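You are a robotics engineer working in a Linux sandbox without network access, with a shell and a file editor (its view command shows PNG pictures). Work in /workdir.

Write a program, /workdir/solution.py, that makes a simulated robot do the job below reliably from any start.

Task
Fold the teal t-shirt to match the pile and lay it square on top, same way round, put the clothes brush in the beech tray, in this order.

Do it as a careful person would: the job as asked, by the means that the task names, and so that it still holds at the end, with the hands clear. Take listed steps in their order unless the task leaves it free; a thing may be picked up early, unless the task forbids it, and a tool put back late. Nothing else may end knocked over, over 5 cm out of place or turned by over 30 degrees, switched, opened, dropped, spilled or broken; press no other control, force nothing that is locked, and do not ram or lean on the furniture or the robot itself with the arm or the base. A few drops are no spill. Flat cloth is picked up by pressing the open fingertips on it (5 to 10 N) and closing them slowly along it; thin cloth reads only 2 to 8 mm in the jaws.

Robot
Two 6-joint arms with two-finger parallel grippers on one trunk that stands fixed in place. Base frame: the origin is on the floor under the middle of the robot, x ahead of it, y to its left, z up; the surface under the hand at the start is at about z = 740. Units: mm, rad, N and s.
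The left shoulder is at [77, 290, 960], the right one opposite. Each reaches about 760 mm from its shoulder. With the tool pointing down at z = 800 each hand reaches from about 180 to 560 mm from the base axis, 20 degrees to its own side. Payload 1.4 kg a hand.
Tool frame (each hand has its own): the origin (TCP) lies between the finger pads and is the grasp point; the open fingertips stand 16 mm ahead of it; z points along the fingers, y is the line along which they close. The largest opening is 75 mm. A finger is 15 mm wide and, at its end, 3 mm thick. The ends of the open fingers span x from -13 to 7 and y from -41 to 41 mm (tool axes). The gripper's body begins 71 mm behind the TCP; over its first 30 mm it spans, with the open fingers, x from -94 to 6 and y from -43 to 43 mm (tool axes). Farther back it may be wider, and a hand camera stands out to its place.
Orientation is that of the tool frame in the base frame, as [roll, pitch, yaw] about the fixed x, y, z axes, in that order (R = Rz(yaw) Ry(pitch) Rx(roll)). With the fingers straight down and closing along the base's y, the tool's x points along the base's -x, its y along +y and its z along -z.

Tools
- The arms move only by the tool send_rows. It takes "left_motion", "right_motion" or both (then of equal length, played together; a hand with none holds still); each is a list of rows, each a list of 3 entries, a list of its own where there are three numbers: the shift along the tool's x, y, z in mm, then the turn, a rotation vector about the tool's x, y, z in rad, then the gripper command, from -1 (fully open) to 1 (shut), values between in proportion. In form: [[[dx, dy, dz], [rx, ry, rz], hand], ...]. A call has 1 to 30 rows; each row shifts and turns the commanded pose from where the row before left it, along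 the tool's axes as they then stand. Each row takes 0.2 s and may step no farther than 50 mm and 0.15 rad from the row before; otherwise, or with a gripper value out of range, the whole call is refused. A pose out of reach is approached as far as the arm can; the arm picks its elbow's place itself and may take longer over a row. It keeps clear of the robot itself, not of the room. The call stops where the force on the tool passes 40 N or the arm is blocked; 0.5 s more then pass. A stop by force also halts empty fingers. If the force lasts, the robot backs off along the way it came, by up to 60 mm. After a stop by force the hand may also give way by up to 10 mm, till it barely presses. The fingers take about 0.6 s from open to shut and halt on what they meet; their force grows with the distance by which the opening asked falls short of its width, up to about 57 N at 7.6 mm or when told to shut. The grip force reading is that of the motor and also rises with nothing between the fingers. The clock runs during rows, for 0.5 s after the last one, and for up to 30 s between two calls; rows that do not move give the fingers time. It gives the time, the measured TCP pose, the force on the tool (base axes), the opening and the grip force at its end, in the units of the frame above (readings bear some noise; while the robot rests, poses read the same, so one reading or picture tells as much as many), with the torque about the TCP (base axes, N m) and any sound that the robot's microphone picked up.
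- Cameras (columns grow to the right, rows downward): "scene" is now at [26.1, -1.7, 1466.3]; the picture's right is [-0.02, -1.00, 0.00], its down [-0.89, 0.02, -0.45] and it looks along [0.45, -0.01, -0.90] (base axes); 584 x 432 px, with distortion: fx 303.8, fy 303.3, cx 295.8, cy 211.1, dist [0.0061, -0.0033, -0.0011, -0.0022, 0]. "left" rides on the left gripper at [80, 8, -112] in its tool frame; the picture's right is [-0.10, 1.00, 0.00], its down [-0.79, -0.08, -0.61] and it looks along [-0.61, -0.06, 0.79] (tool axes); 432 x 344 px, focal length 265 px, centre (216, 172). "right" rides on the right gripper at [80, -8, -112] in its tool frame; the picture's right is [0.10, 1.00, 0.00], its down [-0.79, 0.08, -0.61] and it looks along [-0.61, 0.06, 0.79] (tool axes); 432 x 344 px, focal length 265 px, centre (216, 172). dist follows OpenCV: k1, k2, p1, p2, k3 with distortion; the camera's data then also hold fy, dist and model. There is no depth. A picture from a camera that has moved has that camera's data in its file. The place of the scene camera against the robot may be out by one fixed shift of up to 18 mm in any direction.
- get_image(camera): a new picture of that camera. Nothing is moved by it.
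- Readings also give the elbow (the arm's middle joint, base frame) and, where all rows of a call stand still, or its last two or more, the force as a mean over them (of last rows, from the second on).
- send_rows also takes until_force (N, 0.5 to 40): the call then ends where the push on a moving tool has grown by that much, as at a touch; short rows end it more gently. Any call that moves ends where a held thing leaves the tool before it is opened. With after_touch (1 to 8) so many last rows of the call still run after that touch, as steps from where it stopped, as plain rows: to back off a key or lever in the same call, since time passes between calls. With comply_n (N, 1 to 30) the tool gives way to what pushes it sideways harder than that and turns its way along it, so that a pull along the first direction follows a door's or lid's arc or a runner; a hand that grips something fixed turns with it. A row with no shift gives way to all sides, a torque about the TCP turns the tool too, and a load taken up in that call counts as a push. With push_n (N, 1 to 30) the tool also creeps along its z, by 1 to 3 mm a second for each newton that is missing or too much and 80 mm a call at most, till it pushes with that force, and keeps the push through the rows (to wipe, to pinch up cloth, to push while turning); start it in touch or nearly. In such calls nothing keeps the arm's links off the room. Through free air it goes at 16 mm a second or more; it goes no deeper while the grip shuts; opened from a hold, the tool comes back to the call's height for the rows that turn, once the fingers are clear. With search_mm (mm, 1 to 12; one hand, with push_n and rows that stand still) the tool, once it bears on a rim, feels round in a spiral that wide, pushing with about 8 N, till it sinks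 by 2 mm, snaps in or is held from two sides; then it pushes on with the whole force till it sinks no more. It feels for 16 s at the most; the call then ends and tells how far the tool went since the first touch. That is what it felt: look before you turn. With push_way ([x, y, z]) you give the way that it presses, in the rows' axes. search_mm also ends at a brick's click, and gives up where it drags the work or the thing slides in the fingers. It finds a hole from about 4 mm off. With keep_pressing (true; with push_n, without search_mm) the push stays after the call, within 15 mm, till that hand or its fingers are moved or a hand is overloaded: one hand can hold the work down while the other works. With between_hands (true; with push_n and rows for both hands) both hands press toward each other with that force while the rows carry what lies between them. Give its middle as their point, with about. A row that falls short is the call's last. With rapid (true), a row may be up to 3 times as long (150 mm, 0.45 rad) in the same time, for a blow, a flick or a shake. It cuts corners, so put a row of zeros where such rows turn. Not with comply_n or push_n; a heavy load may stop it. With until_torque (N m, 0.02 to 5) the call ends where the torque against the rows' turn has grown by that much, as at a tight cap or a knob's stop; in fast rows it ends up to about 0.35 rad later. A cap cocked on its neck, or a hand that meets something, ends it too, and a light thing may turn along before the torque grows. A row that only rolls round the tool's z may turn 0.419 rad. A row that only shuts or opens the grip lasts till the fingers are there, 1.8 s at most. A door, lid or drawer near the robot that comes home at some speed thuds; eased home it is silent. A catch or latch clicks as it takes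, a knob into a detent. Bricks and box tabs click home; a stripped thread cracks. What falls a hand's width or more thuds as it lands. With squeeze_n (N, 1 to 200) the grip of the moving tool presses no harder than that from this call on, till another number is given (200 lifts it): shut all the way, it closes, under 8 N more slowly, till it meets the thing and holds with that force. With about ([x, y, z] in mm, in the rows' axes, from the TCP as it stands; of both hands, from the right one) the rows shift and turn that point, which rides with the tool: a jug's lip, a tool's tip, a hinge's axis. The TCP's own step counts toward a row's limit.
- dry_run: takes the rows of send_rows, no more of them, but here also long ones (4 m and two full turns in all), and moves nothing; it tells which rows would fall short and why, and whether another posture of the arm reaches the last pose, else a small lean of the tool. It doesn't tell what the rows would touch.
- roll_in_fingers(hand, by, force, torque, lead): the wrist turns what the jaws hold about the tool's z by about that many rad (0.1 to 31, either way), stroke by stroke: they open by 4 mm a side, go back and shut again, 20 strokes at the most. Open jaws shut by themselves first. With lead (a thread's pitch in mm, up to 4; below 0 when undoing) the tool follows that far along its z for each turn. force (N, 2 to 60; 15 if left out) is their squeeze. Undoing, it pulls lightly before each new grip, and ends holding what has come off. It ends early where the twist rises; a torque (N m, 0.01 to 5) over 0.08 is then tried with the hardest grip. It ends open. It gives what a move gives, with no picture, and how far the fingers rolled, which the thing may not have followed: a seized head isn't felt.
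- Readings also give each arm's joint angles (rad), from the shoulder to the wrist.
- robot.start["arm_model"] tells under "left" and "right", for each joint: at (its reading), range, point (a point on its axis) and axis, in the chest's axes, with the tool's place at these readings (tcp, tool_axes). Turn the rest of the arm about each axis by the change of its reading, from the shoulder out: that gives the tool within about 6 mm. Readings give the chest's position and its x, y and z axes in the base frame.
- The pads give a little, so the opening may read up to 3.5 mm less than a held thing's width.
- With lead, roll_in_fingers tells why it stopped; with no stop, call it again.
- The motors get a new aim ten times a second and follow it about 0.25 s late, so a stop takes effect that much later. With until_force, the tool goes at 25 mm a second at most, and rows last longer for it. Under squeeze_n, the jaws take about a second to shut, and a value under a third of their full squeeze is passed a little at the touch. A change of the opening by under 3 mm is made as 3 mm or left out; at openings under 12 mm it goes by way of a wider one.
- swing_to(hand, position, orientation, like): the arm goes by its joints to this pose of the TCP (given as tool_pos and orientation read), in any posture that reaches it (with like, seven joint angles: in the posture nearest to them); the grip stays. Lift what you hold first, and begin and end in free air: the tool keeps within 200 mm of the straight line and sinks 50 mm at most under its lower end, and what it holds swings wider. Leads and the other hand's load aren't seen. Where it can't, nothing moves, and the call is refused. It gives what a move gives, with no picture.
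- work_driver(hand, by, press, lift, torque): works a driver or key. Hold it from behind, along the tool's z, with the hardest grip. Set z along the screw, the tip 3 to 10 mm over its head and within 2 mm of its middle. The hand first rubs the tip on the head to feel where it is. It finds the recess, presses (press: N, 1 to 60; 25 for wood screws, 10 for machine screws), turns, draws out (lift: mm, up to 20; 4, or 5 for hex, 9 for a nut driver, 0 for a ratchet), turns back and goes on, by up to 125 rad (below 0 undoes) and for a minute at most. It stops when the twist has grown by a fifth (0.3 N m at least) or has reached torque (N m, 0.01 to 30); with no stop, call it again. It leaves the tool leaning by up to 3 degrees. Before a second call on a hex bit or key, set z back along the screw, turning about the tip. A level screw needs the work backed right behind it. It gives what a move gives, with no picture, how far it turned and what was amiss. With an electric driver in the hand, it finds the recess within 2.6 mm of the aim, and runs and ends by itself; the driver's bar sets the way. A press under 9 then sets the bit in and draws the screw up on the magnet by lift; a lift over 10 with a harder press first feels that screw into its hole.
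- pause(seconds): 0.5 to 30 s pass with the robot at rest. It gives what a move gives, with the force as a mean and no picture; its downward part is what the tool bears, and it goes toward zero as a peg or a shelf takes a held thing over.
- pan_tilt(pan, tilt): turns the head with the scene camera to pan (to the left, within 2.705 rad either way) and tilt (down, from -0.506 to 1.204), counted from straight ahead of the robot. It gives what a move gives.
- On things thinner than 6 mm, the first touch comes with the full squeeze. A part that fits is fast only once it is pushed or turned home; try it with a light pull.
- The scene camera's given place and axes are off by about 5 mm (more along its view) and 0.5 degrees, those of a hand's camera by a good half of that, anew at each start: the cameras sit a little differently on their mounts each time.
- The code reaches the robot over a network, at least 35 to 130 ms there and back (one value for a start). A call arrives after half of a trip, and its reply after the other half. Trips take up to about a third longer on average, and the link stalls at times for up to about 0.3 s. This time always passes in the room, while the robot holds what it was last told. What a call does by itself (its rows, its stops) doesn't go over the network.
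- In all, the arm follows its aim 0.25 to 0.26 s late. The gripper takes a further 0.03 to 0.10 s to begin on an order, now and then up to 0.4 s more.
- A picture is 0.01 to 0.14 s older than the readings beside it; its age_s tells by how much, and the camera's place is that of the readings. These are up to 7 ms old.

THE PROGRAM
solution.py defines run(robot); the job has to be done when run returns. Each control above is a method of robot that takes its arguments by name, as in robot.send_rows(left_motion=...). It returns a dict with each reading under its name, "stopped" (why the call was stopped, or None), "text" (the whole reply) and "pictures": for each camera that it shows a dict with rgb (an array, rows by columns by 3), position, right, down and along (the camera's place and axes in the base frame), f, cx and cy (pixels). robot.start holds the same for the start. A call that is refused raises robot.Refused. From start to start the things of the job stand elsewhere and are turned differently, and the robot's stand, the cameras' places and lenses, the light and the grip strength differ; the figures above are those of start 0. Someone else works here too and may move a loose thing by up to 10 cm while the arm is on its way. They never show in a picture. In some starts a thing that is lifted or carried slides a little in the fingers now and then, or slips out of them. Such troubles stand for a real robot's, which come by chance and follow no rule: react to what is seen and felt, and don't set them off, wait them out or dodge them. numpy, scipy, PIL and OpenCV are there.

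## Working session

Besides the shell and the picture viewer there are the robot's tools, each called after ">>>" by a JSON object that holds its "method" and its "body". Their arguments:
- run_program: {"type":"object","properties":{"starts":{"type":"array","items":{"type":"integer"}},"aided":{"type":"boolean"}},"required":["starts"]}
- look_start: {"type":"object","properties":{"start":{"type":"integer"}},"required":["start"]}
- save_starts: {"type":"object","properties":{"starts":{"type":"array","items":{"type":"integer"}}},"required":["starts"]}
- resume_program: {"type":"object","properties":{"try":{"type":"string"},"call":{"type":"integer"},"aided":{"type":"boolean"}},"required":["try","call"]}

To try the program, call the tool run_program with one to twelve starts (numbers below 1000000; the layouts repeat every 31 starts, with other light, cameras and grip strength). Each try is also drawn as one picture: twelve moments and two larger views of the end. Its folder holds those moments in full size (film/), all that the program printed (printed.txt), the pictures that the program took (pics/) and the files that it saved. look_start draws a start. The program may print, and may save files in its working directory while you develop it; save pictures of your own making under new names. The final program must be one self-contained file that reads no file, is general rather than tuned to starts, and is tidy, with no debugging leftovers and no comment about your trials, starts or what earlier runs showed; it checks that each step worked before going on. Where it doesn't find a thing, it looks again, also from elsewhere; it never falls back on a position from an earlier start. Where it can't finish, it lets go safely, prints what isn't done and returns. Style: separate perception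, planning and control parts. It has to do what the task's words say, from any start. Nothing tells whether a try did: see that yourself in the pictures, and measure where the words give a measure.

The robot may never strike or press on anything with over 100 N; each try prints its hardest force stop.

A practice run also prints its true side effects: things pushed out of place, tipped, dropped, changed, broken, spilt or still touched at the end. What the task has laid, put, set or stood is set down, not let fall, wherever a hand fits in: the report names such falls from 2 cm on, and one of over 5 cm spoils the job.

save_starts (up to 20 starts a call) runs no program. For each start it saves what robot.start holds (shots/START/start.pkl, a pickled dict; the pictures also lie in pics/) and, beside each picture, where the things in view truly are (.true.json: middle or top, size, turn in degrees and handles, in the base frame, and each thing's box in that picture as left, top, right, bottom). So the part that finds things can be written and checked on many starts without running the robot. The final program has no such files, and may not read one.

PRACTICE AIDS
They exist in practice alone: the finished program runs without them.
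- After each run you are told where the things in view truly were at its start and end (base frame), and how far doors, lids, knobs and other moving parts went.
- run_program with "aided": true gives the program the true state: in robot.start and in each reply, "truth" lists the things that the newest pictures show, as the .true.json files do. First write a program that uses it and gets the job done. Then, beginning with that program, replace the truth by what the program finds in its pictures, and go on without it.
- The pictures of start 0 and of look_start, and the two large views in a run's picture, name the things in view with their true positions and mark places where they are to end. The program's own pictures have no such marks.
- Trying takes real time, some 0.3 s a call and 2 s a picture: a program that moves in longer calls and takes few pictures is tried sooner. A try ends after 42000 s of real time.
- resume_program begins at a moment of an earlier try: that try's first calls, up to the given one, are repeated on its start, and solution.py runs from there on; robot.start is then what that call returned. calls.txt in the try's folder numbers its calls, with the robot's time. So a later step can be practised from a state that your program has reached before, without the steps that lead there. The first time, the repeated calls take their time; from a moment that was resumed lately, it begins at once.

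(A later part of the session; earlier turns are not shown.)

```bash
cd /workdir && cat src/c_kin.py; cat mk.sh; cat tools/lg.sh; ls runs/053_start218
```

```text
# ---------------------------------------------------------------------------------------------
# Planning: the arms' geometry
# ---------------------------------------------------------------------------------------------

FINGERTIP = np.array([-3.0, 0.0, 16.0])
WRIST = np.array([-44.0, 0.0, -166.3])
UPPER_ARM, FOREARM, WRIST_LINK, SHOULDER_Z = 264.0, 252.2, 74.0, 960.0
JOINT_GIVE = np.array([1.0, 1.0, 0.6, 5.0, 4.6, 4.6]) / 80e3  # rad per N mm
JOINT_LAG = np.array([3.5, 12.0, 7.0, 5.0]) / 1000  # rad by which friction holds the first four joints back
JOINT_SAG = np.array([0.0, 3.0, -3.0, 2.0]) / 1000
# Spheres round a hand, in tool axes (x, y, z, radius): camera, body, wrist.
HAND_HULL = np.array([[90, 0, -125, 24], [0, 40, -77, 7], [0, -40, -77, 7], [-92, 41, -78, 8], [-92, -41, -78, 8],
                      [-72, 0, -92, 24], [35, 0, -115, 16], [-44, 0, -125, 36], [-44, 0, -178, 40]], float)


def arm_base(hand):
    return np.array([60.0, 300.0 * SIDE[hand]])


def tool_axes(yaw=0.0, lean=0.0, toward=None):
    """Fingers down, closing square to the heading yaw, their tips leaning toward a heading (yaw if left out)."""
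    upright = turn(UP * math.radians(yaw)) @ np.diag([-1.0, 1.0, -1.0])
    hinge = at(way((yaw if toward is None else toward) - 90), 0)
    return turn(hinge * math.radians(lean)) @ upright


class Arm:
    """An arm's posture for a given place of its fingertips and given tool axes (joint angles in rad)."""

    def __init__(self, hand, tip, axes):
        self.tip, self.axes = tip, axes
        self.tcp = tip - axes @ FINGERTIP
        self.wrist = self.tcp + axes @ WRIST
        self.base = at(arm_base(hand), SHOULDER_Z)
        ahead = at(unit((self.wrist - self.base)[:2]), 0)
        self.hinge = np.array([-ahead[1], ahead[0], 0.0])
        pitch = math.atan2(axes[:, 2] @ ahead, axes[2, 2]) % (2 * math.pi)
        self.cuff = self.wrist - WRIST_LINK * (ahead * math.sin(pitch) + UP * math.cos(pitch))
        self.shoulder = self.base + 20.0 * ahead
        span = self.cuff - self.shoulder
        self.stretch = norm(span)
        bend = math.acos(min(1, max(-1, (self.stretch ** 2 - UPPER_ARM ** 2 - FOREARM ** 2) / (2 * UPPER_ARM * FOREARM))))
        self.lift = math.atan2(span @ ahead, span[2]) - math.atan2(FOREARM * math.sin(bend), UPPER_ARM + FOREARM * math.cos(bend))
        self.bend = bend + 0.24
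        self.nod = pitch - self.lift - self.bend
        self.sway = math.asin(min(1, max(-1, axes[:, 2] @ self.hinge)))
        unrolled = ahead * math.cos(pitch) - UP * math.sin(pitch)
        self.roll = math.atan2(-unrolled @ axes[:, 1], unrolled @ axes[:, 0])
        self.elbow = self.shoulder + UPPER_ARM * (ahead * math.sin(self.lift) + UP * math.cos(self.lift))
        self.wrist_motor = self.wrist - 66.0 * unrolled
        self.hull = self.tcp + HAND_HULL[:, :3] @ axes.T
        self.main_joints = np.array([math.atan2(ahead[1], ahead[0]), self.lift, self.bend, self.nod])

    def strain(self, floor=TABLE_Z):
        """By how much each joint limit, and the room to the floor and to the robot's plate, is overstepped."""
        joints = [(self.stretch - 510) / 150, self.lift - 2.0, self.bend - 2.85, abs(self.nod) - 1.48,
                  abs(self.sway) - 1.3, abs(self.roll) - 2.0]
        outside = (self.hull - PLATE_CORNER)[:, ::2]
        to_plate = np.linalg.norm(np.maximum(outside, 0), axis=1) + np.minimum(outside.max(1), 0)
        radii = HAND_HULL[:, 3]
        return np.maximum(np.concatenate([joints, (floor + 5 + radii - self.hull[:, 2]) / 120, (radii + 22 - to_plate) / 120]), 0)

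    def spheres(self):
        links = [self.shoulder + t * (self.elbow - self.shoulder) for t in (0, 0.25, 0.5, 0.75)]
        links += [self.elbow + t * (self.cuff - self.elbow) for t in (0, 0.25, 0.5, 0.75, 1)]
        fingers = [self.tcp, self.tcp + self.axes @ np.array([-16.0, 0.0, -32.0])]
        radii = [52, 52, 52, 52, 66, 34, 34, 34, 53, 37, 16, 30]
        return np.vstack([self.hull, links, self.wrist_motor, fingers]), np.concatenate([HAND_HULL[:, 3], radii])

    def gaps_to(self, other):
        (a, radii_a), (b, radii_b) = self.spheres(), other.spheres()
        return (np.linalg.norm(a[:, None] - b, axis=2) - radii_b).min(1) - radii_a

    def jacobian(self):
        """For each joint, the shift and the turn of the fingertips that it makes per rad."""
        pivots = np.array([self.base, self.shoulder, self.elbow, self.cuff, self.wrist, self.wrist])
        hinges = np.array([UP, self.hinge, self.hinge, self.hinge, unit(np.cross(self.hinge, self.wrist - self.cuff)), self.axes[:, 2]])
        return np.hstack([np.cross(hinges, self.tip - pivots), hinges])

    def flaws(self):
        """The shifts and turns of the fingertips that come from unread flaws of likely size: in the joints and in the arm's seat."""
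        joints = self.jacobian()
        offsets = np.radians([1.2, 3, 3, 3.5, 2, 3.5])
        gains = 0.025 * np.array([*(self.main_joints - (0, 0.8, 1.6, 0.7)), self.sway, self.roll])
        sags = joints[:, 2] * (0, 0.7e-4, 1e-4, 1.5e-4, 0, 0)
        seat = np.block([[8 * np.eye(3), np.zeros((3, 3))], [0.008 * np.cross(np.eye(3), self.tip - self.base), 0.008 * np.eye(3)]])
        return np.vstack([offsets[:, None] * joints, gains[:, None] * joints, (sags[:, None] * joints)[1:4], seat[:5]])

    def changed(self, shift_and_turn):
        return self.tip + shift_and_turn[:3], turn(shift_and_turn[3:]) @ self.axes

    def nudged(self, angles):
        """The pose that results when the first joints are turned on by small angles."""
        return self.changed(angles @ self.jacobian()[:len(angles)])

    def braced(self, force):
        """The pose to ask for so that the soft joints hold this one against a force on the fingertips."""
        return self.nudged(-JOINT_GIVE * (self.jacobian()[:, :3] @ force))


def settle(tips, wishes, free=None, floor=TABLE_Z, other=None, level=False):
    """The tool axes nearest to the wished ones that the arms can take up, and the strain that is left.

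    Turning about the direction free costs less. other is the posture of an arm that holds still.
    With level, a hand's two fingertips stay at the same height.
    """
    hands = list(tips)
    tips = {h: at(tips[h], max(tips[h][2], floor)) for h in hands}
    weight = np.eye(3) if free is None else np.eye(3) - 0.6 * np.outer(free, free)

    def strains(turns):
        arms = [Arm(h, tips[h], turn(r) @ wishes[h]) for h, r in zip(hands, turns.reshape(-1, 3))]
        parts = [arm.strain(floor) for arm in arms]
        parts += [[level * arm.axes[2, 1]] for arm in arms]
        arms += [other] if other else []
        if len(arms) == 2:
            parts.append(np.maximum(25 - arms[0].gaps_to(arms[1]), 0) / 200)
        return np.concatenate(parts)

    def costs(turns):
        return np.concatenate([(turns.reshape(-1, 3) @ weight).ravel(), 15 * strains(turns)])

    def lean_out(h):
        hinge = at(way(heading(tips[h][:2] - arm_base(h)) - 90), 0)
        return min((hinge * a for a in np.arange(-0.4, 1.9, 0.1)),
                   key=lambda r: math.hypot(norm(r), 15 * norm(Arm(h, tips[h], turn(r) @ wishes[h]).strain(floor))))

    turns = np.zeros(3 * len(hands))
    if np.abs(strains(turns)).max() > 0.01:
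        first = np.concatenate([lean_out(h) for h in hands])
        turns = first + least_squares(lambda r: costs(first + r), turns, bounds=(-0.7, 0.7), x_scale=0.1, max_nfev=40, ftol=1e-3).x
    return {h: turn(r) @ wishes[h] for h, r in zip(hands, turns.reshape(-1, 3))}, np.abs(strains(turns)).max()


@dataclass
class Stop:
    """A point on the hands' way: fingertip places, wished tool axes and openings, each by hand.

    What is left out stays as it was. The way there is made in steps of at most pace mm, in rows rows at least.
    loads are the forces (N) that the fingertips are to bear there.
    """
    tips: dict
    axes: dict = field(default_factory=dict)
    opening: float = None
    pace: float = 30.0
    rows: int = 1
    free: np.ndarray = None
    floor: float = TABLE_Z
    loads: dict = field(default_factory=dict)
cd /workdir; cat src/[a-y]_*.py dev/log.py "$@" > solution.py; python3 -m py_compile solution.py; date
#!/bin/sh
# lg.sh RUNDIR [pattern] : compact log
grep -v "truth c" $1/log.txt | sed -e 's/ y=\[[^]]*\]//; s/ gf=.*//; s/ wall=[0-9]*//; s/\. / /g; s/\.\]/]/g; s/  */ /g' | awk '/^#/{printf "\n"} {printf "%s", $0}' | grep -v ">park" | grep -E "${2:-.}" | cut -c1-260
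calls.txt
data.pkl
film
film.png
log.txt
pics
printed.txt
solution.py
```

```bash
cd /workdir && sh tools/lg.sh runs/053_start218 | sed -n '/#12[0-9]/,$p' | cut -c1-220 | head -120
```

```text
#120 put_brush_in_tray>shift_brush t=257.2  l tip=[397 4 768] err=[-3 4 1] rot=0 z=[-0.01 0 -1 ] F=[-6 4 0] op=39.5
#121 put_brush_in_tray>shift_brush>lower t=258.2  l tip=[397 2 764] err=[-3 2 12] rot=0 z=[-0.01 0 -1 ] F=[-2 1 4] op=39.5
#122 put_brush_in_tray>shift_brush>let_go t=260.5  l tip=[399 0 820] err=[-2 0 -1] rot=1 z=[-0.01 0 -1 ] F=[ 0 -0 -2] op=57.5
#124 pic scene put_brush_in_tray truth folded [321.0, -342.0, 771.0] 0.0 truth folded [342.0, -337.0, 750.0] 3.0 NOTE find_brush Box(np.array([401., 4]), 0.1, (118, 43)) SEEN brush Box(np.array([401., 4]), 0.1, (118, 43)
#125 put_brush_in_tray>shift_brush>grasp_brush t=266.9  r tip=[402 3 826] err=[ 2 -1 4] rot=1 z=[ 0.02 -0 -1 ] F=[-6 -6 1] op=74.9
#126 pic right put_brush_in_tray>shift_brush>grasp_brush NOTE find_brush Box(np.array([395., 6]), 0.4, (118, 43))
#127 put_brush_in_tray>shift_brush>grasp_brush>lower t=269.6  r tip=[395 4 753] err=[ 1 -1 1] rot=0 z=[ 0.02 -0 -1 ] F=[-1 -2 1] op=74.9
#128 put_brush_in_tray>shift_brush>grasp_brush t=271.7  r tip=[393 4 750] err=[-1 -2 -2] rot=0 z=[ 0.02 -0 -1 ] F=[-2 -1 0] op=39.5
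#129 put_brush_in_tray>shift_brush t=274.0  r tip=[476 -90 765] err=[-2 -0 -0] rot=0 z=[ 0.01 -0.01 -1 ] F=[-8 -3 1] op=39.3
#130 put_brush_in_tray>shift_brush t=276.2  r tip=[ 533 -222 790] err=[-1 -1 -0] rot=0 z=[ 0.01 -0.01 -1 ] F=[-5 -1 1] op=39.3
#131 put_brush_in_tray>shift_brush t=278.5  r tip=[ 581 -383 793] err=[ 3 -2 0] rot=2 z=[ 0.1 -0.02 -0.99] F=[1 0 0] op=39.3
#132 pic right put_brush_in_tray>shift_brush NOTE follow_tray Box(np.array([572., -382]), -78.0, (191, 102))
#133 put_brush_in_tray>shift_brush t=279.5  r tip=[ 574 -382 782] err=[ 2 -0 -4] rot=2 z=[ 0.07 -0.02 -1 ] F=[-4 1 -0] op=39.3
#134 put_brush_in_tray>shift_brush>lower t=281.2  r tip=[ 575 -383 775] err=[ 3 -1 22] rot=3 z=[ 0.07 -0.02 -1 ] F=[-5 1 7] op=39.3
#135 put_brush_in_tray>shift_brush t=284.1  r tip=[ 548 -262 794] err=[ 4 -1 4] rot=1 z=[ 0.02 -0.01 -1 ] F=[-8 -1 -0] op=39.3
#136 put_brush_in_tray>shift_brush t=286.1  r tip=[ 507 -123 793] err=[ 1 -2 3] rot=0 z=[ 0.02 -0.01 -1 ] F=[ 3 1 -1] op=39.3
#137 put_brush_in_tray>shift_brush t=288.4  r tip=[393 4 788] err=[-1 -0 -2] rot=0 z=[ 0.01 -0 -1 ] F=[ 2 1 -3] op=39.3
#138 put_brush_in_tray>shift_brush>lower t=290.0  r tip=[391 4 762] err=[-2 -0 12] rot=0 z=[ 0.01 -0 -1 ] F=[ 0 -2 6] op=39.3
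#139 put_brush_in_tray>shift_brush>let_go t=292.3  r tip=[392 5 820] err=[-1 1 0] rot=0 z=[ 0.01 -0 -1 ] F=[ 1 1 -1] op=57.2
#141 pic scene put_brush_in_tray truth folded [321.0, -342.0, 771.0] 0.0 truth folded [342.0, -337.0, 750.0] 3.0 NOTE find_brush Box(np.array([391., 2]), 0.7, (118, 43)) SEEN brush Box(np.array([391., 2]), 0.7, (118, 43)
#142 put_brush_in_tray>shift_brush>grasp_brush t=298.6  r tip=[388 -0 826] err=[-2 -2 4] rot=0 z=[ 0.02 -0.01 -1 ] F=[-2 -2 0] op=73.3
#143 pic right put_brush_in_tray>shift_brush>grasp_brush NOTE find_brush Box(np.array([387., 3]), -1.3, (118, 43))
#144 put_brush_in_tray>shift_brush>grasp_brush>lower t=301.2  r tip=[387 2 752] err=[-0 -1 0] rot=0 z=[ 0.02 -0 -1 ] F=[-1 -1 1] op=73.3
#145 put_brush_in_tray>shift_brush>grasp_brush t=303.2  r tip=[386 1 749] err=[-2 -2 -3] rot=1 z=[ 0.01 -0.01 -1 ] F=[-1 -2 0] op=39.5
#146 put_brush_in_tray>shift_brush t=305.5  r tip=[475 -92 763] err=[-1 -2 -2] rot=1 z=[ 0 -0.01 -1 ] F=[-5 -2 -0] op=39.5
#147 put_brush_in_tray>shift_brush t=308.1  r tip=[ 534 -222 794] err=[ 1 -1 5] rot=0 z=[ 0.01 -0.01 -1 ] F=[-9 -1 0] op=39.5
#148 put_brush_in_tray>shift_brush t=310.4  r tip=[ 578 -383 794] err=[ 1 -2 2] rot=2 z=[ 0.1 -0.03 -0.99] F=[-5 1 0] op=39.5
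#149 pic right put_brush_in_tray>shift_brush NOTE follow_tray Box(np.array([573., -382]), -77.8, (191, 102))
#150 put_brush_in_tray>shift_brush t=311.7  r tip=[ 569 -382 780] err=[-4 -0 -6] rot=1 z=[ 0.06 -0.02 -1 ] F=[-7 2 -1] op=39.5
#151 put_brush_in_tray>shift_brush>lower t=313.3  r tip=[ 573 -383 767] err=[ 0 -1 15] rot=3 z=[ 0.07 -0.02 -1 ] F=[ 2 -1 7] op=39.5
#152 put_brush_in_tray>shift_brush t=316.0  r tip=[ 545 -260 787] err=[ 1 1 -3] rot=0 z=[-0 -0.01 -1 ] F=[ 9 0 -1] op=39.5
#153 put_brush_in_tray>shift_brush t=318.2  r tip=[ 507 -121 789] err=[ 1 -1 0] rot=0 z=[ 0.01 -0.01 -1 ] F=[-9 -3 -1] op=39.5
#154 put_brush_in_tray>shift_brush t=320.4  r tip=[386 -0 786] err=[-0 -1 -3] rot=0 z=[ 0.01 0 -1 ] F=[ 5 3 -1] op=39.5
#155 put_brush_in_tray>shift_brush>lower t=322.1  r tip=[384 -0 755] err=[-2 -2 5] rot=0 z=[ 0 -0 -1] F=[ 0 -0 5] op=39.5
#156 put_brush_in_tray>shift_brush>let_go t=324.4  r tip=[384 1 819] err=[-1 -0 0] rot=1 z=[ 0 -0 -1] F=[-0 -1 -1] op=56.4
#158 pic scene put_brush_in_tray truth folded [321.0, -342.0, 771.0] 0.0 truth folded [342.0, -337.0, 750.0] 3.0 NOTE find_brush Box(np.array([391., -2]), -0.8, (118, 43)) SEEN brush Box(np.array([391., -2]), -0.8, (118,
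#159 put_brush_in_tray>shift_brush>grasp_brush t=330.7  r tip=[389 -3 828] err=[-0 -1 6] rot=0 z=[ 0.02 -0 -1 ] F=[-2 -3 1] op=74.9
#160 pic right put_brush_in_tray>shift_brush>grasp_brush NOTE find_brush Box(np.array([387., -0]), -0.6, (118, 43))
#161 put_brush_in_tray>shift_brush>grasp_brush>lower t=333.6  r tip=[387 -1 753] err=[ 1 -0 1] rot=0 z=[ 0.02 -0.01 -1 ] F=[3 2 0] op=74.9
#162 put_brush_in_tray>shift_brush>grasp_brush t=335.7  r tip=[387 0 752] err=[0 0 0] rot=0 z=[ 0.02 -0 -1 ] F=[ 0 -0 1] op=39.5
#163 put_brush_in_tray>shift_brush t=338.2  r tip=[478 -94 767] err=[ 2 -3 -0] rot=0 z=[ 0.01 -0.01 -1 ] F=[-6 -3 -0] op=39.5
#164 put_brush_in_tray>shift_brush t=340.4  r tip=[ 536 -220 794] err=[3 1 2] rot=0 z=[ 0.02 -0.02 -1 ] F=[ 1 -0 0] op=39.5
#165 put_brush_in_tray>shift_brush t=342.7  r tip=[ 579 -382 796] err=[ 2 -1 1] rot=2 z=[ 0.1 -0.04 -0.99] F=[-6 2 0] op=39.3
#166 pic right put_brush_in_tray>shift_brush NOTE follow_tray Box(np.array([572., -382]), -78.2, (191, 102))
#167 put_brush_in_tray>shift_brush t=343.7  r tip=[ 573 -382 785] err=[ 1 0 -3] rot=2 z=[ 0.07 -0.03 -1 ] F=[ 1 -0 0] op=39.3
#168 put_brush_in_tray>shift_brush>lower t=345.4  r tip=[ 575 -383 771] err=[ 3 -1 15] rot=3 z=[ 0.07 -0.03 -1 ] F=[1 1 6] op=39.3
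#169 put_brush_in_tray>shift_brush t=348.1  r tip=[ 545 -262 790] err=[ 0 -0 -3] rot=1 z=[-0 -0.02 -1 ] F=[ 2 0 -2] op=39.3
#170 put_brush_in_tray>shift_brush t=350.5  r tip=[ 506 -122 792] err=[-0 -2 -0] rot=0 z=[ 0.01 -0.01 -1 ] F=[-8 -3 -1] op=39.3
#171 put_brush_in_tray>shift_brush t=352.8  r tip=[387 1 791] err=[-0 1 -2] rot=0 z=[ 0.01 -0 -1 ] F=[-0 -2 -2] op=39.3
#172 put_brush_in_tray>shift_brush>lower t=354.4  r tip=[387 0 758] err=[-0 -0 5] rot=0 z=[ 0.02 -0 -1 ] F=[0 0 3] op=39.3
#173 put_brush_in_tray>shift_brush>let_go t=356.6  r tip=[385 -0 823] err=[-1 -0 0] rot=0 z=[ 0.01 -0 -1 ] F=[-0 -0 -1] op=57.2
#175 pic scene put_brush_in_tray truth folded [321.0, -342.0, 771.0] 0.0 truth folded [342.0, -337.0, 750.0] 3.0 NOTE find_brush Box(np.array([389., -1]), 0.0, (118, 43)) SEEN brush Box(np.array([389., -1]), 0.0, (118, 4
#176 put_brush_in_tray>shift_brush>grasp_brush t=362.9  r tip=[387 -2 826] err=[-1 -1 4] rot=0 z=[ 0.02 -0.01 -1 ] F=[-4 -4 0] op=73.3
#177 pic right put_brush_in_tray>shift_brush>grasp_brush NOTE find_brush Box(np.array([385., 1]), 0.0, (118, 43))
#178 put_brush_in_tray>shift_brush>grasp_brush>lower t=365.6  r tip=[386 -1 754] err=[ 0 -2 2] rot=0 z=[ 0.02 -0.01 -1 ] F=[-2 -2 1] op=73.3
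#179 put_brush_in_tray>shift_brush>grasp_brush t=367.4  r tip=[386 0 753] err=[ 0 -1 1] rot=0 z=[ 0.02 -0 -1 ] F=[-0 0 1] op=39.5
#180 put_brush_in_tray>shift_brush t=369.7  r tip=[475 -92 767] err=[-0 -1 -1] rot=1 z=[ 0.01 -0.01 -1 ] F=[-5 -1 1] op=39.3
#181 put_brush_in_tray>shift_brush t=372.0  r tip=[ 532 -225 790] err=[-1 -4 -3] rot=1 z=[ 0 -0.01 -1 ] F=[ 5 1 -2] op=39.3
#182 put_brush_in_tray>shift_brush t=374.4  r tip=[ 575 -381 787] err=[-3 0 -8] rot=1 z=[ 0.09 -0.04 -1 ] F=[-3 1 -1] op=39.3
#183 pic right put_brush_in_tray>shift_brush NOTE follow_tray Box(np.array([573., -382]), -78.2, (191, 102))
#184 put_brush_in_tray>shift_brush t=375.5  r tip=[ 574 -383 789] err=[ 1 -1 0] rot=2 z=[ 0.09 -0.03 -1 ] F=[ 4 0 -0] op=39.3
#185 put_brush_in_tray>shift_brush>lower t=377.1  r tip=[ 574 -383 769] err=[ 1 -1 13] rot=3 z=[ 0.07 -0.03 -1 ] F=[-5 2 3] op=39.3
#186 put_brush_in_tray>shift_brush t=379.8  r tip=[ 544 -260 790] err=[-0 1 -3] rot=0 z=[ 0 -0.02 -1 ] F=[ 9 -1 -2] op=39.3
#187 put_brush_in_tray>shift_brush t=381.9  r tip=[ 508 -120 797] err=[3 1 4] rot=0 z=[ 0.02 -0.01 -1 ] F=[-6 -1 -2] op=39.3
#188 put_brush_in_tray>shift_brush t=384.1  r tip=[384 -1 793] err=[-1 -1 0] rot=0 z=[ 0.01 -0.01 -1 ] F=[-0 0 -1] op=39.3
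#189 put_brush_in_tray>shift_brush>lower t=385.8  r tip=[385 1 757] err=[-1 0 4] rot=0 z=[ 0.02 -0 -1 ] F=[-4 -3 2] op=39.3
#190 put_brush_in_tray>shift_brush>let_go t=388.0  r tip=[384 1 823] err=[-1 1 -0] rot=0 z=[ 0.01 -0 -1 ] F=[ 1 -0 -2] op=57.5
#192 pic scene put_brush_in_tray truth folded [321.0, -342.0, 771.0] 0.0 truth folded [342.0, -337.0, 750.0] 3.0 NOTE find_brush Box(np.array([388., -0]), 0.5, (118, 43)) SEEN brush Box(np.array([388., -0]), 0.5, (118, 4
#193 put_brush_in_tray>shift_brush>grasp_brush t=394.3  r tip=[386 -3 823] err=[-0 -2 1] rot=0 z=[ 0.02 -0 -1 ] F=[-5 -4 0] op=74.9
#194 pic right put_brush_in_tray>shift_brush>grasp_brush NOTE find_brush Box(np.array([384., 0]), -1.4, (118, 43))
#195 put_brush_in_tray>shift_brush>grasp_brush>lower t=397.0  r tip=[383 0 755] err=[-1 -0 3] rot=0 z=[ 0.02 -0 -1 ] F=[ 1 -0 1] op=74.9
#196 put_brush_in_tray>shift_brush>grasp_brush t=399.0  r tip=[382 0 754] err=[-2 -0 2] rot=0 z=[ 0.02 -0 -1 ] F=[1 0 0] op=39.5
#197 put_brush_in_tray>shift_brush t=401.3  r tip=[475 -92 769] err=[ 0 -1 -0] rot=0 z=[ 0.01 -0.01 -1 ] F=[-4 -2 0] op=39.5
#198 put_brush_in_tray>shift_brush t=403.5  r tip=[ 533 -221 795] err=[-0 0 1] rot=1 z=[ 0 -0.02 -1 ] F=[-4 0 -0] op=39.5
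#199 put_brush_in_tray>shift_brush t=405.9  r tip=[ 576 -381 794] err=[-1 1 -3] rot=2 z=[ 0.09 -0.04 -0.99] F=[ 7 -2 -1] op=39.3
#200 pic right put_brush_in_tray>shift_brush NOTE follow_tray Box(np.array([574., -382]), -77.9, (191, 102))
#201 put_brush_in_tray>shift_brush t=406.9  r tip=[ 572 -381 785] err=[-2 1 -5] rot=2 z=[ 0.08 -0.03 -1 ] F=[-1 1 -1] op=39.3
#202 put_brush_in_tray>shift_brush>lower t=408.6  r tip=[ 576 -382 771] err=[ 2 0 14] rot=3 z=[ 0.07 -0.03 -1 ] F=[2 0 5] op=39.3
#203 put_brush_in_tray>shift_brush t=411.3  r tip=[ 544 -263 792] err=[-0 -2 -3] rot=1 z=[-0 -0.01 -1 ] F=[ 8 0 -1] op=39.3
#204 put_brush_in_tray>shift_brush t=413.6  r tip=[ 507 -122 797] err=[ 1 -1 3] rot=0 z=[ 0.02 -0.01 -1 ] F=[-8 -3 -1] op=39.3
#205 put_brush_in_tray>shift_brush t=415.8  r tip=[382 1 792] err=[-1 1 -2] rot=0 z=[ 0.01 -0 -1 ] F=[ 4 3 -2] op=39.3
#206 put_brush_in_tray>shift_brush>lower t=417.4  r tip=[380 0 762] err=[-2 0 8] rot=0 z=[ 0.01 -0 -1 ] F=[-0 0 6] op=39.3
#207 put_brush_in_tray>shift_brush>let_go t=419.7  r tip=[381 1 826] err=[-1 1 1] rot=0 z=[ 0.01 -0 -1 ] F=[-2 -3 -1] op=57.2
#209 pic scene put_brush_in_tray truth folded [321.0, -342.0, 771.0] 0.0 truth folded [342.0, -337.0, 750.0] 3.0 NOTE find_brush Box(np.array([386., -0]), -0.5, (118, 43)) SEEN brush Box(np.array([386., -0]), -0.5, (118,
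#210 put_brush_in_tray>shift_brush>grasp_brush t=426.0  r tip=[384 2 825] err=[-1 2 3] rot=0 z=[ 0.02 -0.01 -1 ] F=[-3 -3 0] op=73.3
#211 pic right put_brush_in_tray>shift_brush>grasp_brush NOTE find_brush Box(np.array([382., 2]), -0.7, (118, 43))
#212 put_brush_in_tray>shift_brush>grasp_brush>lower t=428.6  r tip=[383 2 754] err=[ 1 -0 2] rot=1 z=[ 0.02 -0 -1 ] F=[-2 -2 1] op=73.3
#213 put_brush_in_tray>shift_brush>grasp_brush t=430.4  r tip=[382 2 754] err=[-0 0 2] rot=1 z=[ 0.02 -0 -1 ] F=[1 1 1] op=39.5
#214 put_brush_in_tray>shift_brush t=432.7  r tip=[475 -89 769] err=[0 1 0] rot=0 z=[ 0.01 -0.01 -1 ] F=[-5 -3 0] op=39.5
#215 put_brush_in_tray>shift_brush t=435.0  r tip=[ 534 -219 798] err=[1 2 5] rot=1 z=[ 0.01 -0.01 -1 ] F=[-4 -0 -1] op=39.5
#216 put_brush_in_tray>shift_brush t=437.2  r tip=[ 579 -382 792] err=[ 1 -1 -4] rot=2 z=[ 0.1 -0.04 -0.99] F=[ 7 -2 -1] op=39.5
#217 pic right put_brush_in_tray>shift_brush NOTE follow_tray Box(np.array([573., -382]), -77.9, (191, 102))
#218 put_brush_in_tray>shift_brush t=438.3  r tip=[ 572 -381 783] err=[-1 1 -7] rot=2 z=[ 0.07 -0.03 -1 ] F=[ 7 -1 -2] op=39.5
#219 put_brush_in_tray>shift_brush>lower t=439.9  r tip=[ 576 -382 767] err=[ 3 0 10] rot=3 z=[ 0.07 -0.03 -1 ] F=[-1 0 2] op=39.5
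#220 put_brush_in_tray>shift_brush>let_go t=442.2  r tip=[ 571 -381 826] err=[-1 1 -1] rot=1 z=[ 0.1 -0.03 -0.99] F=[ 2 -1 -1] op=57.5
#222 pic scene put_brush_in_tray truth folded [321.0, -342.0, 771.0] 0.0 truth folded [342.0, -337.0, 750.0] 3.0 NOTE find_brush Box(np.array([589., -403]), -79.4, (118, 43)) SEEN brush Box(np.array([589., -403]), -79.4,
```

```bash
cd /workdir && for d in runs/04[4789]_* runs/053_* runs/056_*; do [ -f $d/log.txt ] || continue; sh tools/lg.sh $d | awk -v d=$d '/follow_tray/{f=1; n=0} f&&/shift_brush>lower/{print d, $0; f=0}' | sed -e 's/#[0-9]* put_brush_in_tray>shift_brush>lower//' | cut -c1-140; done
```

```text
runs/044_start11  t=291.1  r tip=[ 667 -283 767] err=[-1 -1 3] rot=1 z=[ 0.3 0.06 -0.95] F=[-2 0 0] op=39.3
runs/044_start124  t=292.8  r tip=[ 521 -368 752] err=[ 0 -2 2] rot=0 z=[-0 -0.01 -1 ] F=[ 0 -0 3] op=39.5
runs/044_start13  t=269.9  r tip=[ 654 -311 765] err=[-1 -1 -1] rot=0 z=[ 0.31 0.09 -0.95] F=[-7 -1 -0] op=39.4
runs/044_start14  t=257.9  r tip=[ 709 -224 771] err=[-2 -3 -3] rot=0 z=[ 0.5 0.27 -0.82] F=[-9 0 -1] op=39.4
runs/044_start155  t=290.1  r tip=[ 525 -370 753] err=[-0 -1 3] rot=0 z=[-0 0 -1] F=[-2 1 4] op=39.3
runs/044_start2  t=287.0  r tip=[ 529 -378 756] err=[-2 -1 3] rot=1 z=[-0 -0.01 -1 ] F=[-2 0 2] op=39.4
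runs/044_start3  t=264.1  r tip=[ 750 -297 769] err=[-4 -0 -8] rot=1 z=[ 0.64 0.18 -0.75] F=[-6 -0 -0] op=39.2
runs/044_start42  t=280.7  r tip=[ 667 -283 767] err=[-3 -1 3] rot=0 z=[ 0.29 0.06 -0.95] F=[0 0 1] op=39.4
runs/044_start45  t=254.9  r tip=[ 708 -222 769] err=[-2 -1 -2] rot=1 z=[ 0.5 0.27 -0.83] F=[-4 -0 0] op=39.4
runs/044_start5  t=285.6  r tip=[ 617 -214 758] err=[ 3 -2 -0] rot=1 z=[ 0.2 0.13 -0.97] F=[4 1 0] op=31.2
runs/044_start7  t=273.9  r tip=[ 553 -203 752] err=[-0 0 2] rot=0 z=[ 0 -0 -1] F=[-3 -2 2] op=39.5
runs/044_start93  t=271.2  r tip=[ 523 -367 755] err=[-1 -1 4] rot=0 z=[-0 -0 -1] F=[-0 0 3] op=39.4
runs/047_start11  t=298.4  r tip=[ 665 -284 765] err=[-2 -1 3] rot=1 z=[ 0.3 0.07 -0.95] F=[-1 0 2] op=39.3
runs/047_start124  t=292.7  r tip=[ 516 -365 754] err=[-4 -0 2] rot=0 z=[-0 0 -1] F=[-1 0 4] op=39.5
runs/047_start14  t=277.0  r tip=[ 712 -227 769] err=[-2 -5 -3] rot=1 z=[ 0.51 0.27 -0.82] F=[-9 -0 -0] op=39.4
runs/047_start37  t=273.4  r tip=[ 622 -288 763] err=[ 0 -2 2] rot=1 z=[ 0.22 0.1 -0.97] F=[1 0 1] op=39.5
runs/047_start39  t=261.6  r tip=[ 696 -242 773] err=[ 2 -0 8] rot=1 z=[ 0.41 0.08 -0.91] F=[ 0 -0 1] op=39.1
runs/047_start40  t=331.8  r tip=[ 609 -295 763] err=[4 0 9] rot=3 z=[ 0.12 -0 -0.99] F=[-6 -1 2] op=39.4
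runs/047_start41  t=273.9  r tip=[ 532 -170 757] err=[-1 1 3] rot=1 z=[-0.01 0 -1 ] F=[0 0 4] op=39.1
runs/047_start46  t=285.8  r tip=[ 617 -315 760] err=[-1 -0 0] rot=0 z=[ 0.21 -0.11 -0.97] F=[-6 2 1] op=39.3
runs/047_start47  t=291.1  r tip=[ 629 -450 766] err=[-1 -0 -0] rot=0 z=[ 0.27 -0.22 -0.94] F=[-4 2 0] op=39.3
runs/047_start48  t=267.2  r tip=[ 602 -349 755] err=[-0 -3 1] rot=0 z=[ 0.06 -0 -1 ] F=[-5 1 1] op=39.3
runs/047_start5  t=261.0  r tip=[ 616 -211 768] err=[-0 1 3] rot=1 z=[ 0.2 0.14 -0.97] F=[-7 -2 1] op=39.4
runs/047_start50  t=292.1  r tip=[ 629 -360 764] err=[ 1 -2 -0] rot=0 z=[ 0.24 -0.14 -0.96] F=[-7 1 0] op=39.2
runs/048_start11  t=287.4  r tip=[ 668 -285 764] err=[-1 -2 3] rot=1 z=[ 0.31 0.06 -0.95] F=[0 1 1] op=39.3
runs/048_start40  t=274.5  r tip=[ 607 -296 768] err=[ 1 -1 12] rot=3 z=[ 0.13 0 -0.99] F=[2 0 7] op=39.4
runs/048_start47  t=289.1  r tip=[ 631 -451 768] err=[ 0 -1 1] rot=0 z=[ 0.28 -0.22 -0.94] F=[-2 1 -0] op=39.3
runs/048_start63  t=277.1  r tip=[ 573 -380 768] err=[-1 2 16] rot=2 z=[ 0.07 -0.03 -1 ] F=[-6 2 5] op=39.5
runs/048_start63  t=307.4  r tip=[ 575 -381 766] err=[ 2 0 10] rot=3 z=[ 0.08 -0.03 -1 ] F=[-6 1 0] op=39.5
runs/048_start64  t=280.3  r tip=[ 529 -375 758] err=[-1 -1 7] rot=1 z=[-0 -0.01 -1 ] F=[-6 2 3] op=39.4
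runs/048_start65  t=268.1  r tip=[ 747 -299 770] err=[-6 -1 -8] rot=2 z=[ 0.63 0.17 -0.76] F=[-9 0 0] op=39.4
runs/048_start66  t=265.9  r tip=[ 639 -329 761] err=[-2 -2 2] rot=1 z=[ 0.18 -0.04 -0.98] F=[-4 0 1] op=39.2
runs/048_start69  t=286.8  r tip=[ 552 -203 757] err=[-2 -2 2] rot=1 z=[ 0 -0 -1] F=[5 2 4] op=39.2
runs/048_start72  t=274.7  r tip=[ 536 -172 755] err=[ 3 -2 3] rot=1 z=[ 0.02 0.07 -1 ] F=[2 1 2] op=39.6
runs/048_start74  t=278.2  r tip=[ 623 -295 758] err=[-4 0 0] rot=1 z=[ 0.11 -0.02 -0.99] F=[-7 -1 1] op=39.5
runs/048_start75  t=267.8  r tip=[ 650 -311 764] err=[-4 -3 0] rot=0 z=[ 0.3 0.09 -0.95] F=[-2 0 -0] op=39.4
runs/048_start80  t=275.6  r tip=[ 611 -389 758] err=[-1 -3 1] rot=0 z=[ 0.11 -0.02 -0.99] F=[ 3 -0 -0] op=39.3
runs/049_start103  t=276.5  r tip=[ 534 -173 756] err=[ 1 -0 2] rot=0 z=[ 0 0 -1] F=[-1 0 4] op=39.5
runs/049_start104  t=278.8  r tip=[ 674 -282 770] err=[2 2 6] rot=0 z=[ 0.3 0.06 -0.95] F=[4 0 2] op=39.2
runs/049_start11  t=287.6  r tip=[ 666 -287 768] err=[-2 -4 3] rot=1 z=[ 0.31 0.06 -0.95] F=[-6 0 2] op=39.3
runs/049_start135  t=278.9  r tip=[ 666 -284 765] err=[-2 -1 3] rot=1 z=[ 0.3 0.06 -0.95] F=[-6 0 -0] op=39.4
runs/049_start166  t=277.4  r tip=[ 667 -286 766] err=[-2 -4 3] rot=0 z=[ 0.29 0.06 -0.95] F=[-3 1 1] op=39.2
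runs/049_start186  t=275.6  r tip=[ 519 -371 755] err=[-2 -5 2] rot=1 z=[-0 -0.02 -1 ] F=[ 2 -1 3] op=39.2
runs/049_start65  t=266.5  r tip=[ 748 -298 768] err=[-5 0 -7] rot=1 z=[ 0.63 0.17 -0.76] F=[-11 -1 0] op=39.4
runs/049_start73  t=289.1  r tip=[ 668 -286 769] err=[-1 -1 7] rot=0 z=[ 0.3 0.06 -0.95] F=[-3 1 0] op=39.3
runs/049_start78  t=295.3  r tip=[ 629 -454 770] err=[ 0 -2 3] rot=0 z=[ 0.27 -0.22 -0.94] F=[-4 2 0] op=39.2
runs/049_start81  t=305.3  r tip=[ 629 -360 763] err=[ 3 -1 1] rot=0 z=[ 0.24 -0.14 -0.96] F=[-6 1 -1] op=39.5
runs/049_start96  t=280.6  r tip=[ 753 -294 773] err=[-1 2 -4] rot=1 z=[ 0.64 0.18 -0.75] F=[-0 0 -1] op=39.3
runs/049_start97  t=275.6  r tip=[ 635 -327 759] err=[-4 1 2] rot=0 z=[ 0.17 -0.03 -0.98] F=[ 1 -1 1] op=39.4
runs/053_start218  t=281.2  r tip=[ 575 -383 775] err=[ 3 -1 22] rot=3 z=[ 0.07 -0.02 -1 ] F=[-5 1 7] op=39.3
runs/053_start218  t=313.3  r tip=[ 573 -383 767] err=[ 0 -1 15] rot=3 z=[ 0.07 -0.02 -1 ] F=[ 2 -1 7] op=39.5
runs/053_start218  t=345.4  r tip=[ 575 -383 771] err=[ 3 -1 15] rot=3 z=[ 0.07 -0.03 -1 ] F=[1 1 6] op=39.3
runs/053_start218  t=377.1  r tip=[ 574 -383 769] err=[ 1 -1 13] rot=3 z=[ 0.07 -0.03 -1 ] F=[-5 2 3] op=39.3
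runs/053_start218  t=408.6  r tip=[ 576 -382 771] err=[ 2 0 14] rot=3 z=[ 0.07 -0.03 -1 ] F=[2 0 5] op=39.3
runs/053_start218  t=439.9  r tip=[ 576 -382 767] err=[ 3 0 10] rot=3 z=[ 0.07 -0.03 -1 ] F=[-1 0 2] op=39.5
runs/053_start220  t=280.2  r tip=[ 750 -298 771] err=[-4 -0 -5] rot=1 z=[ 0.64 0.17 -0.75] F=[-8 -1 1] op=39.5
runs/053_start221  t=273.1  r tip=[ 634 -327 758] err=[-6 0 2] rot=1 z=[ 0.16 -0.04 -0.99] F=[-5 -0 2] op=39.2
runs/053_start223  t=272.2  r tip=[ 624 -286 759] err=[-0 -1 -1] rot=0 z=[ 0.22 0.11 -0.97] F=[1 1 2] op=39.2
runs/053_start225  t=273.7  r tip=[ 693 -244 762] err=[ 1 -3 -1] rot=1 z=[ 0.39 0.07 -0.92] F=[-8 0 0] op=39.4
runs/053_start227  t=264.9  r tip=[ 532 -172 756] err=[-1 -1 2] rot=0 z=[-0 0 -1] F=[2 1 2] op=39.4
runs/053_start228  t=283.6  r tip=[ 668 -288 767] err=[-0 -3 3] rot=1 z=[ 0.31 0.07 -0.95] F=[-0 0 1] op=39.4
runs/053_start229  t=277.0  r tip=[ 625 -298 758] err=[-2 -1 1] rot=0 z=[ 0.12 -0.03 -0.99] F=[-2 0 1] op=39.3
runs/053_start231  t=267.1  r tip=[ 712 -223 768] err=[-0 -2 -4] rot=1 z=[ 0.5 0.27 -0.82] F=[-10 -1 0] op=39.6
runs/053_start233  t=320.2  r tip=[ 617 -454 752] err=[-3 -2 -6] rot=1 z=[ 0.23 -0.19 -0.96] F=[-6 2 3] op=39.3
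runs/053_start234  t=268.5  r tip=[ 604 -348 759] err=[-1 -3 2] rot=0 z=[ 0.07 -0.01 -1 ] F=[-8 2 2] op=39.2
runs/053_start236  t=286.8  r tip=[ 628 -362 762] err=[-1 -3 1] rot=0 z=[ 0.24 -0.14 -0.96] F=[-8 2 -0] op=39.3
runs/056_start233  t=305.6  r tip=[ 616 -455 754] err=[-6 -3 -4] rot=1 z=[ 0.23 -0.2 -0.95] F=[-3 -1 2] op=39.3
runs/056_start249  t=277.8  r tip=[ 575 -382 766] err=[ 2 -1 10] rot=3 z=[ 0.08 -0.03 -1 ] F=[-6 2 3] op=39.5
runs/056_start250  t=281.9  r tip=[ 535 -378 753] err=[3 1 1] rot=0 z=[-0 -0.01 -1 ] F=[ 2 -0 0] op=39.4
runs/056_start252  t=274.0  r tip=[ 642 -328 767] err=[-0 -1 6] rot=0 z=[ 0.19 -0.04 -0.98] F=[-1 0 4] op=39.4
runs/056_start254  t=263.6  r tip=[ 622 -286 760] err=[-1 -2 -0] rot=0 z=[ 0.21 0.1 -0.97] F=[-7 0 2] op=39.4
runs/056_start256  t=268.3  r tip=[ 691 -245 762] err=[-2 -3 -1] rot=1 z=[ 0.39 0.08 -0.92] F=[-6 1 2] op=39.4
runs/056_start258  t=271.2  r tip=[ 536 -173 766] err=[ 0 -1 11] rot=1 z=[ 0.01 0 -1 ] F=[2 1 6] op=39.1
runs/056_start260  t=278.7  r tip=[ 630 -296 759] err=[1 0 2] rot=1 z=[ 0.14 -0.02 -0.99] F=[2 0 0] op=39.2
runs/056_start264  t=301.6  r tip=[ 624 -452 761] err=[-2 -0 -2] rot=0 z=[ 0.25 -0.22 -0.94] F=[-8 3 0] op=39.4
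runs/056_start267  t=296.4  r tip=[ 627 -360 757] err=[-0 -1 -1] rot=0 z=[ 0.24 -0.15 -0.96] F=[-8 2 -0] op=39.3
```

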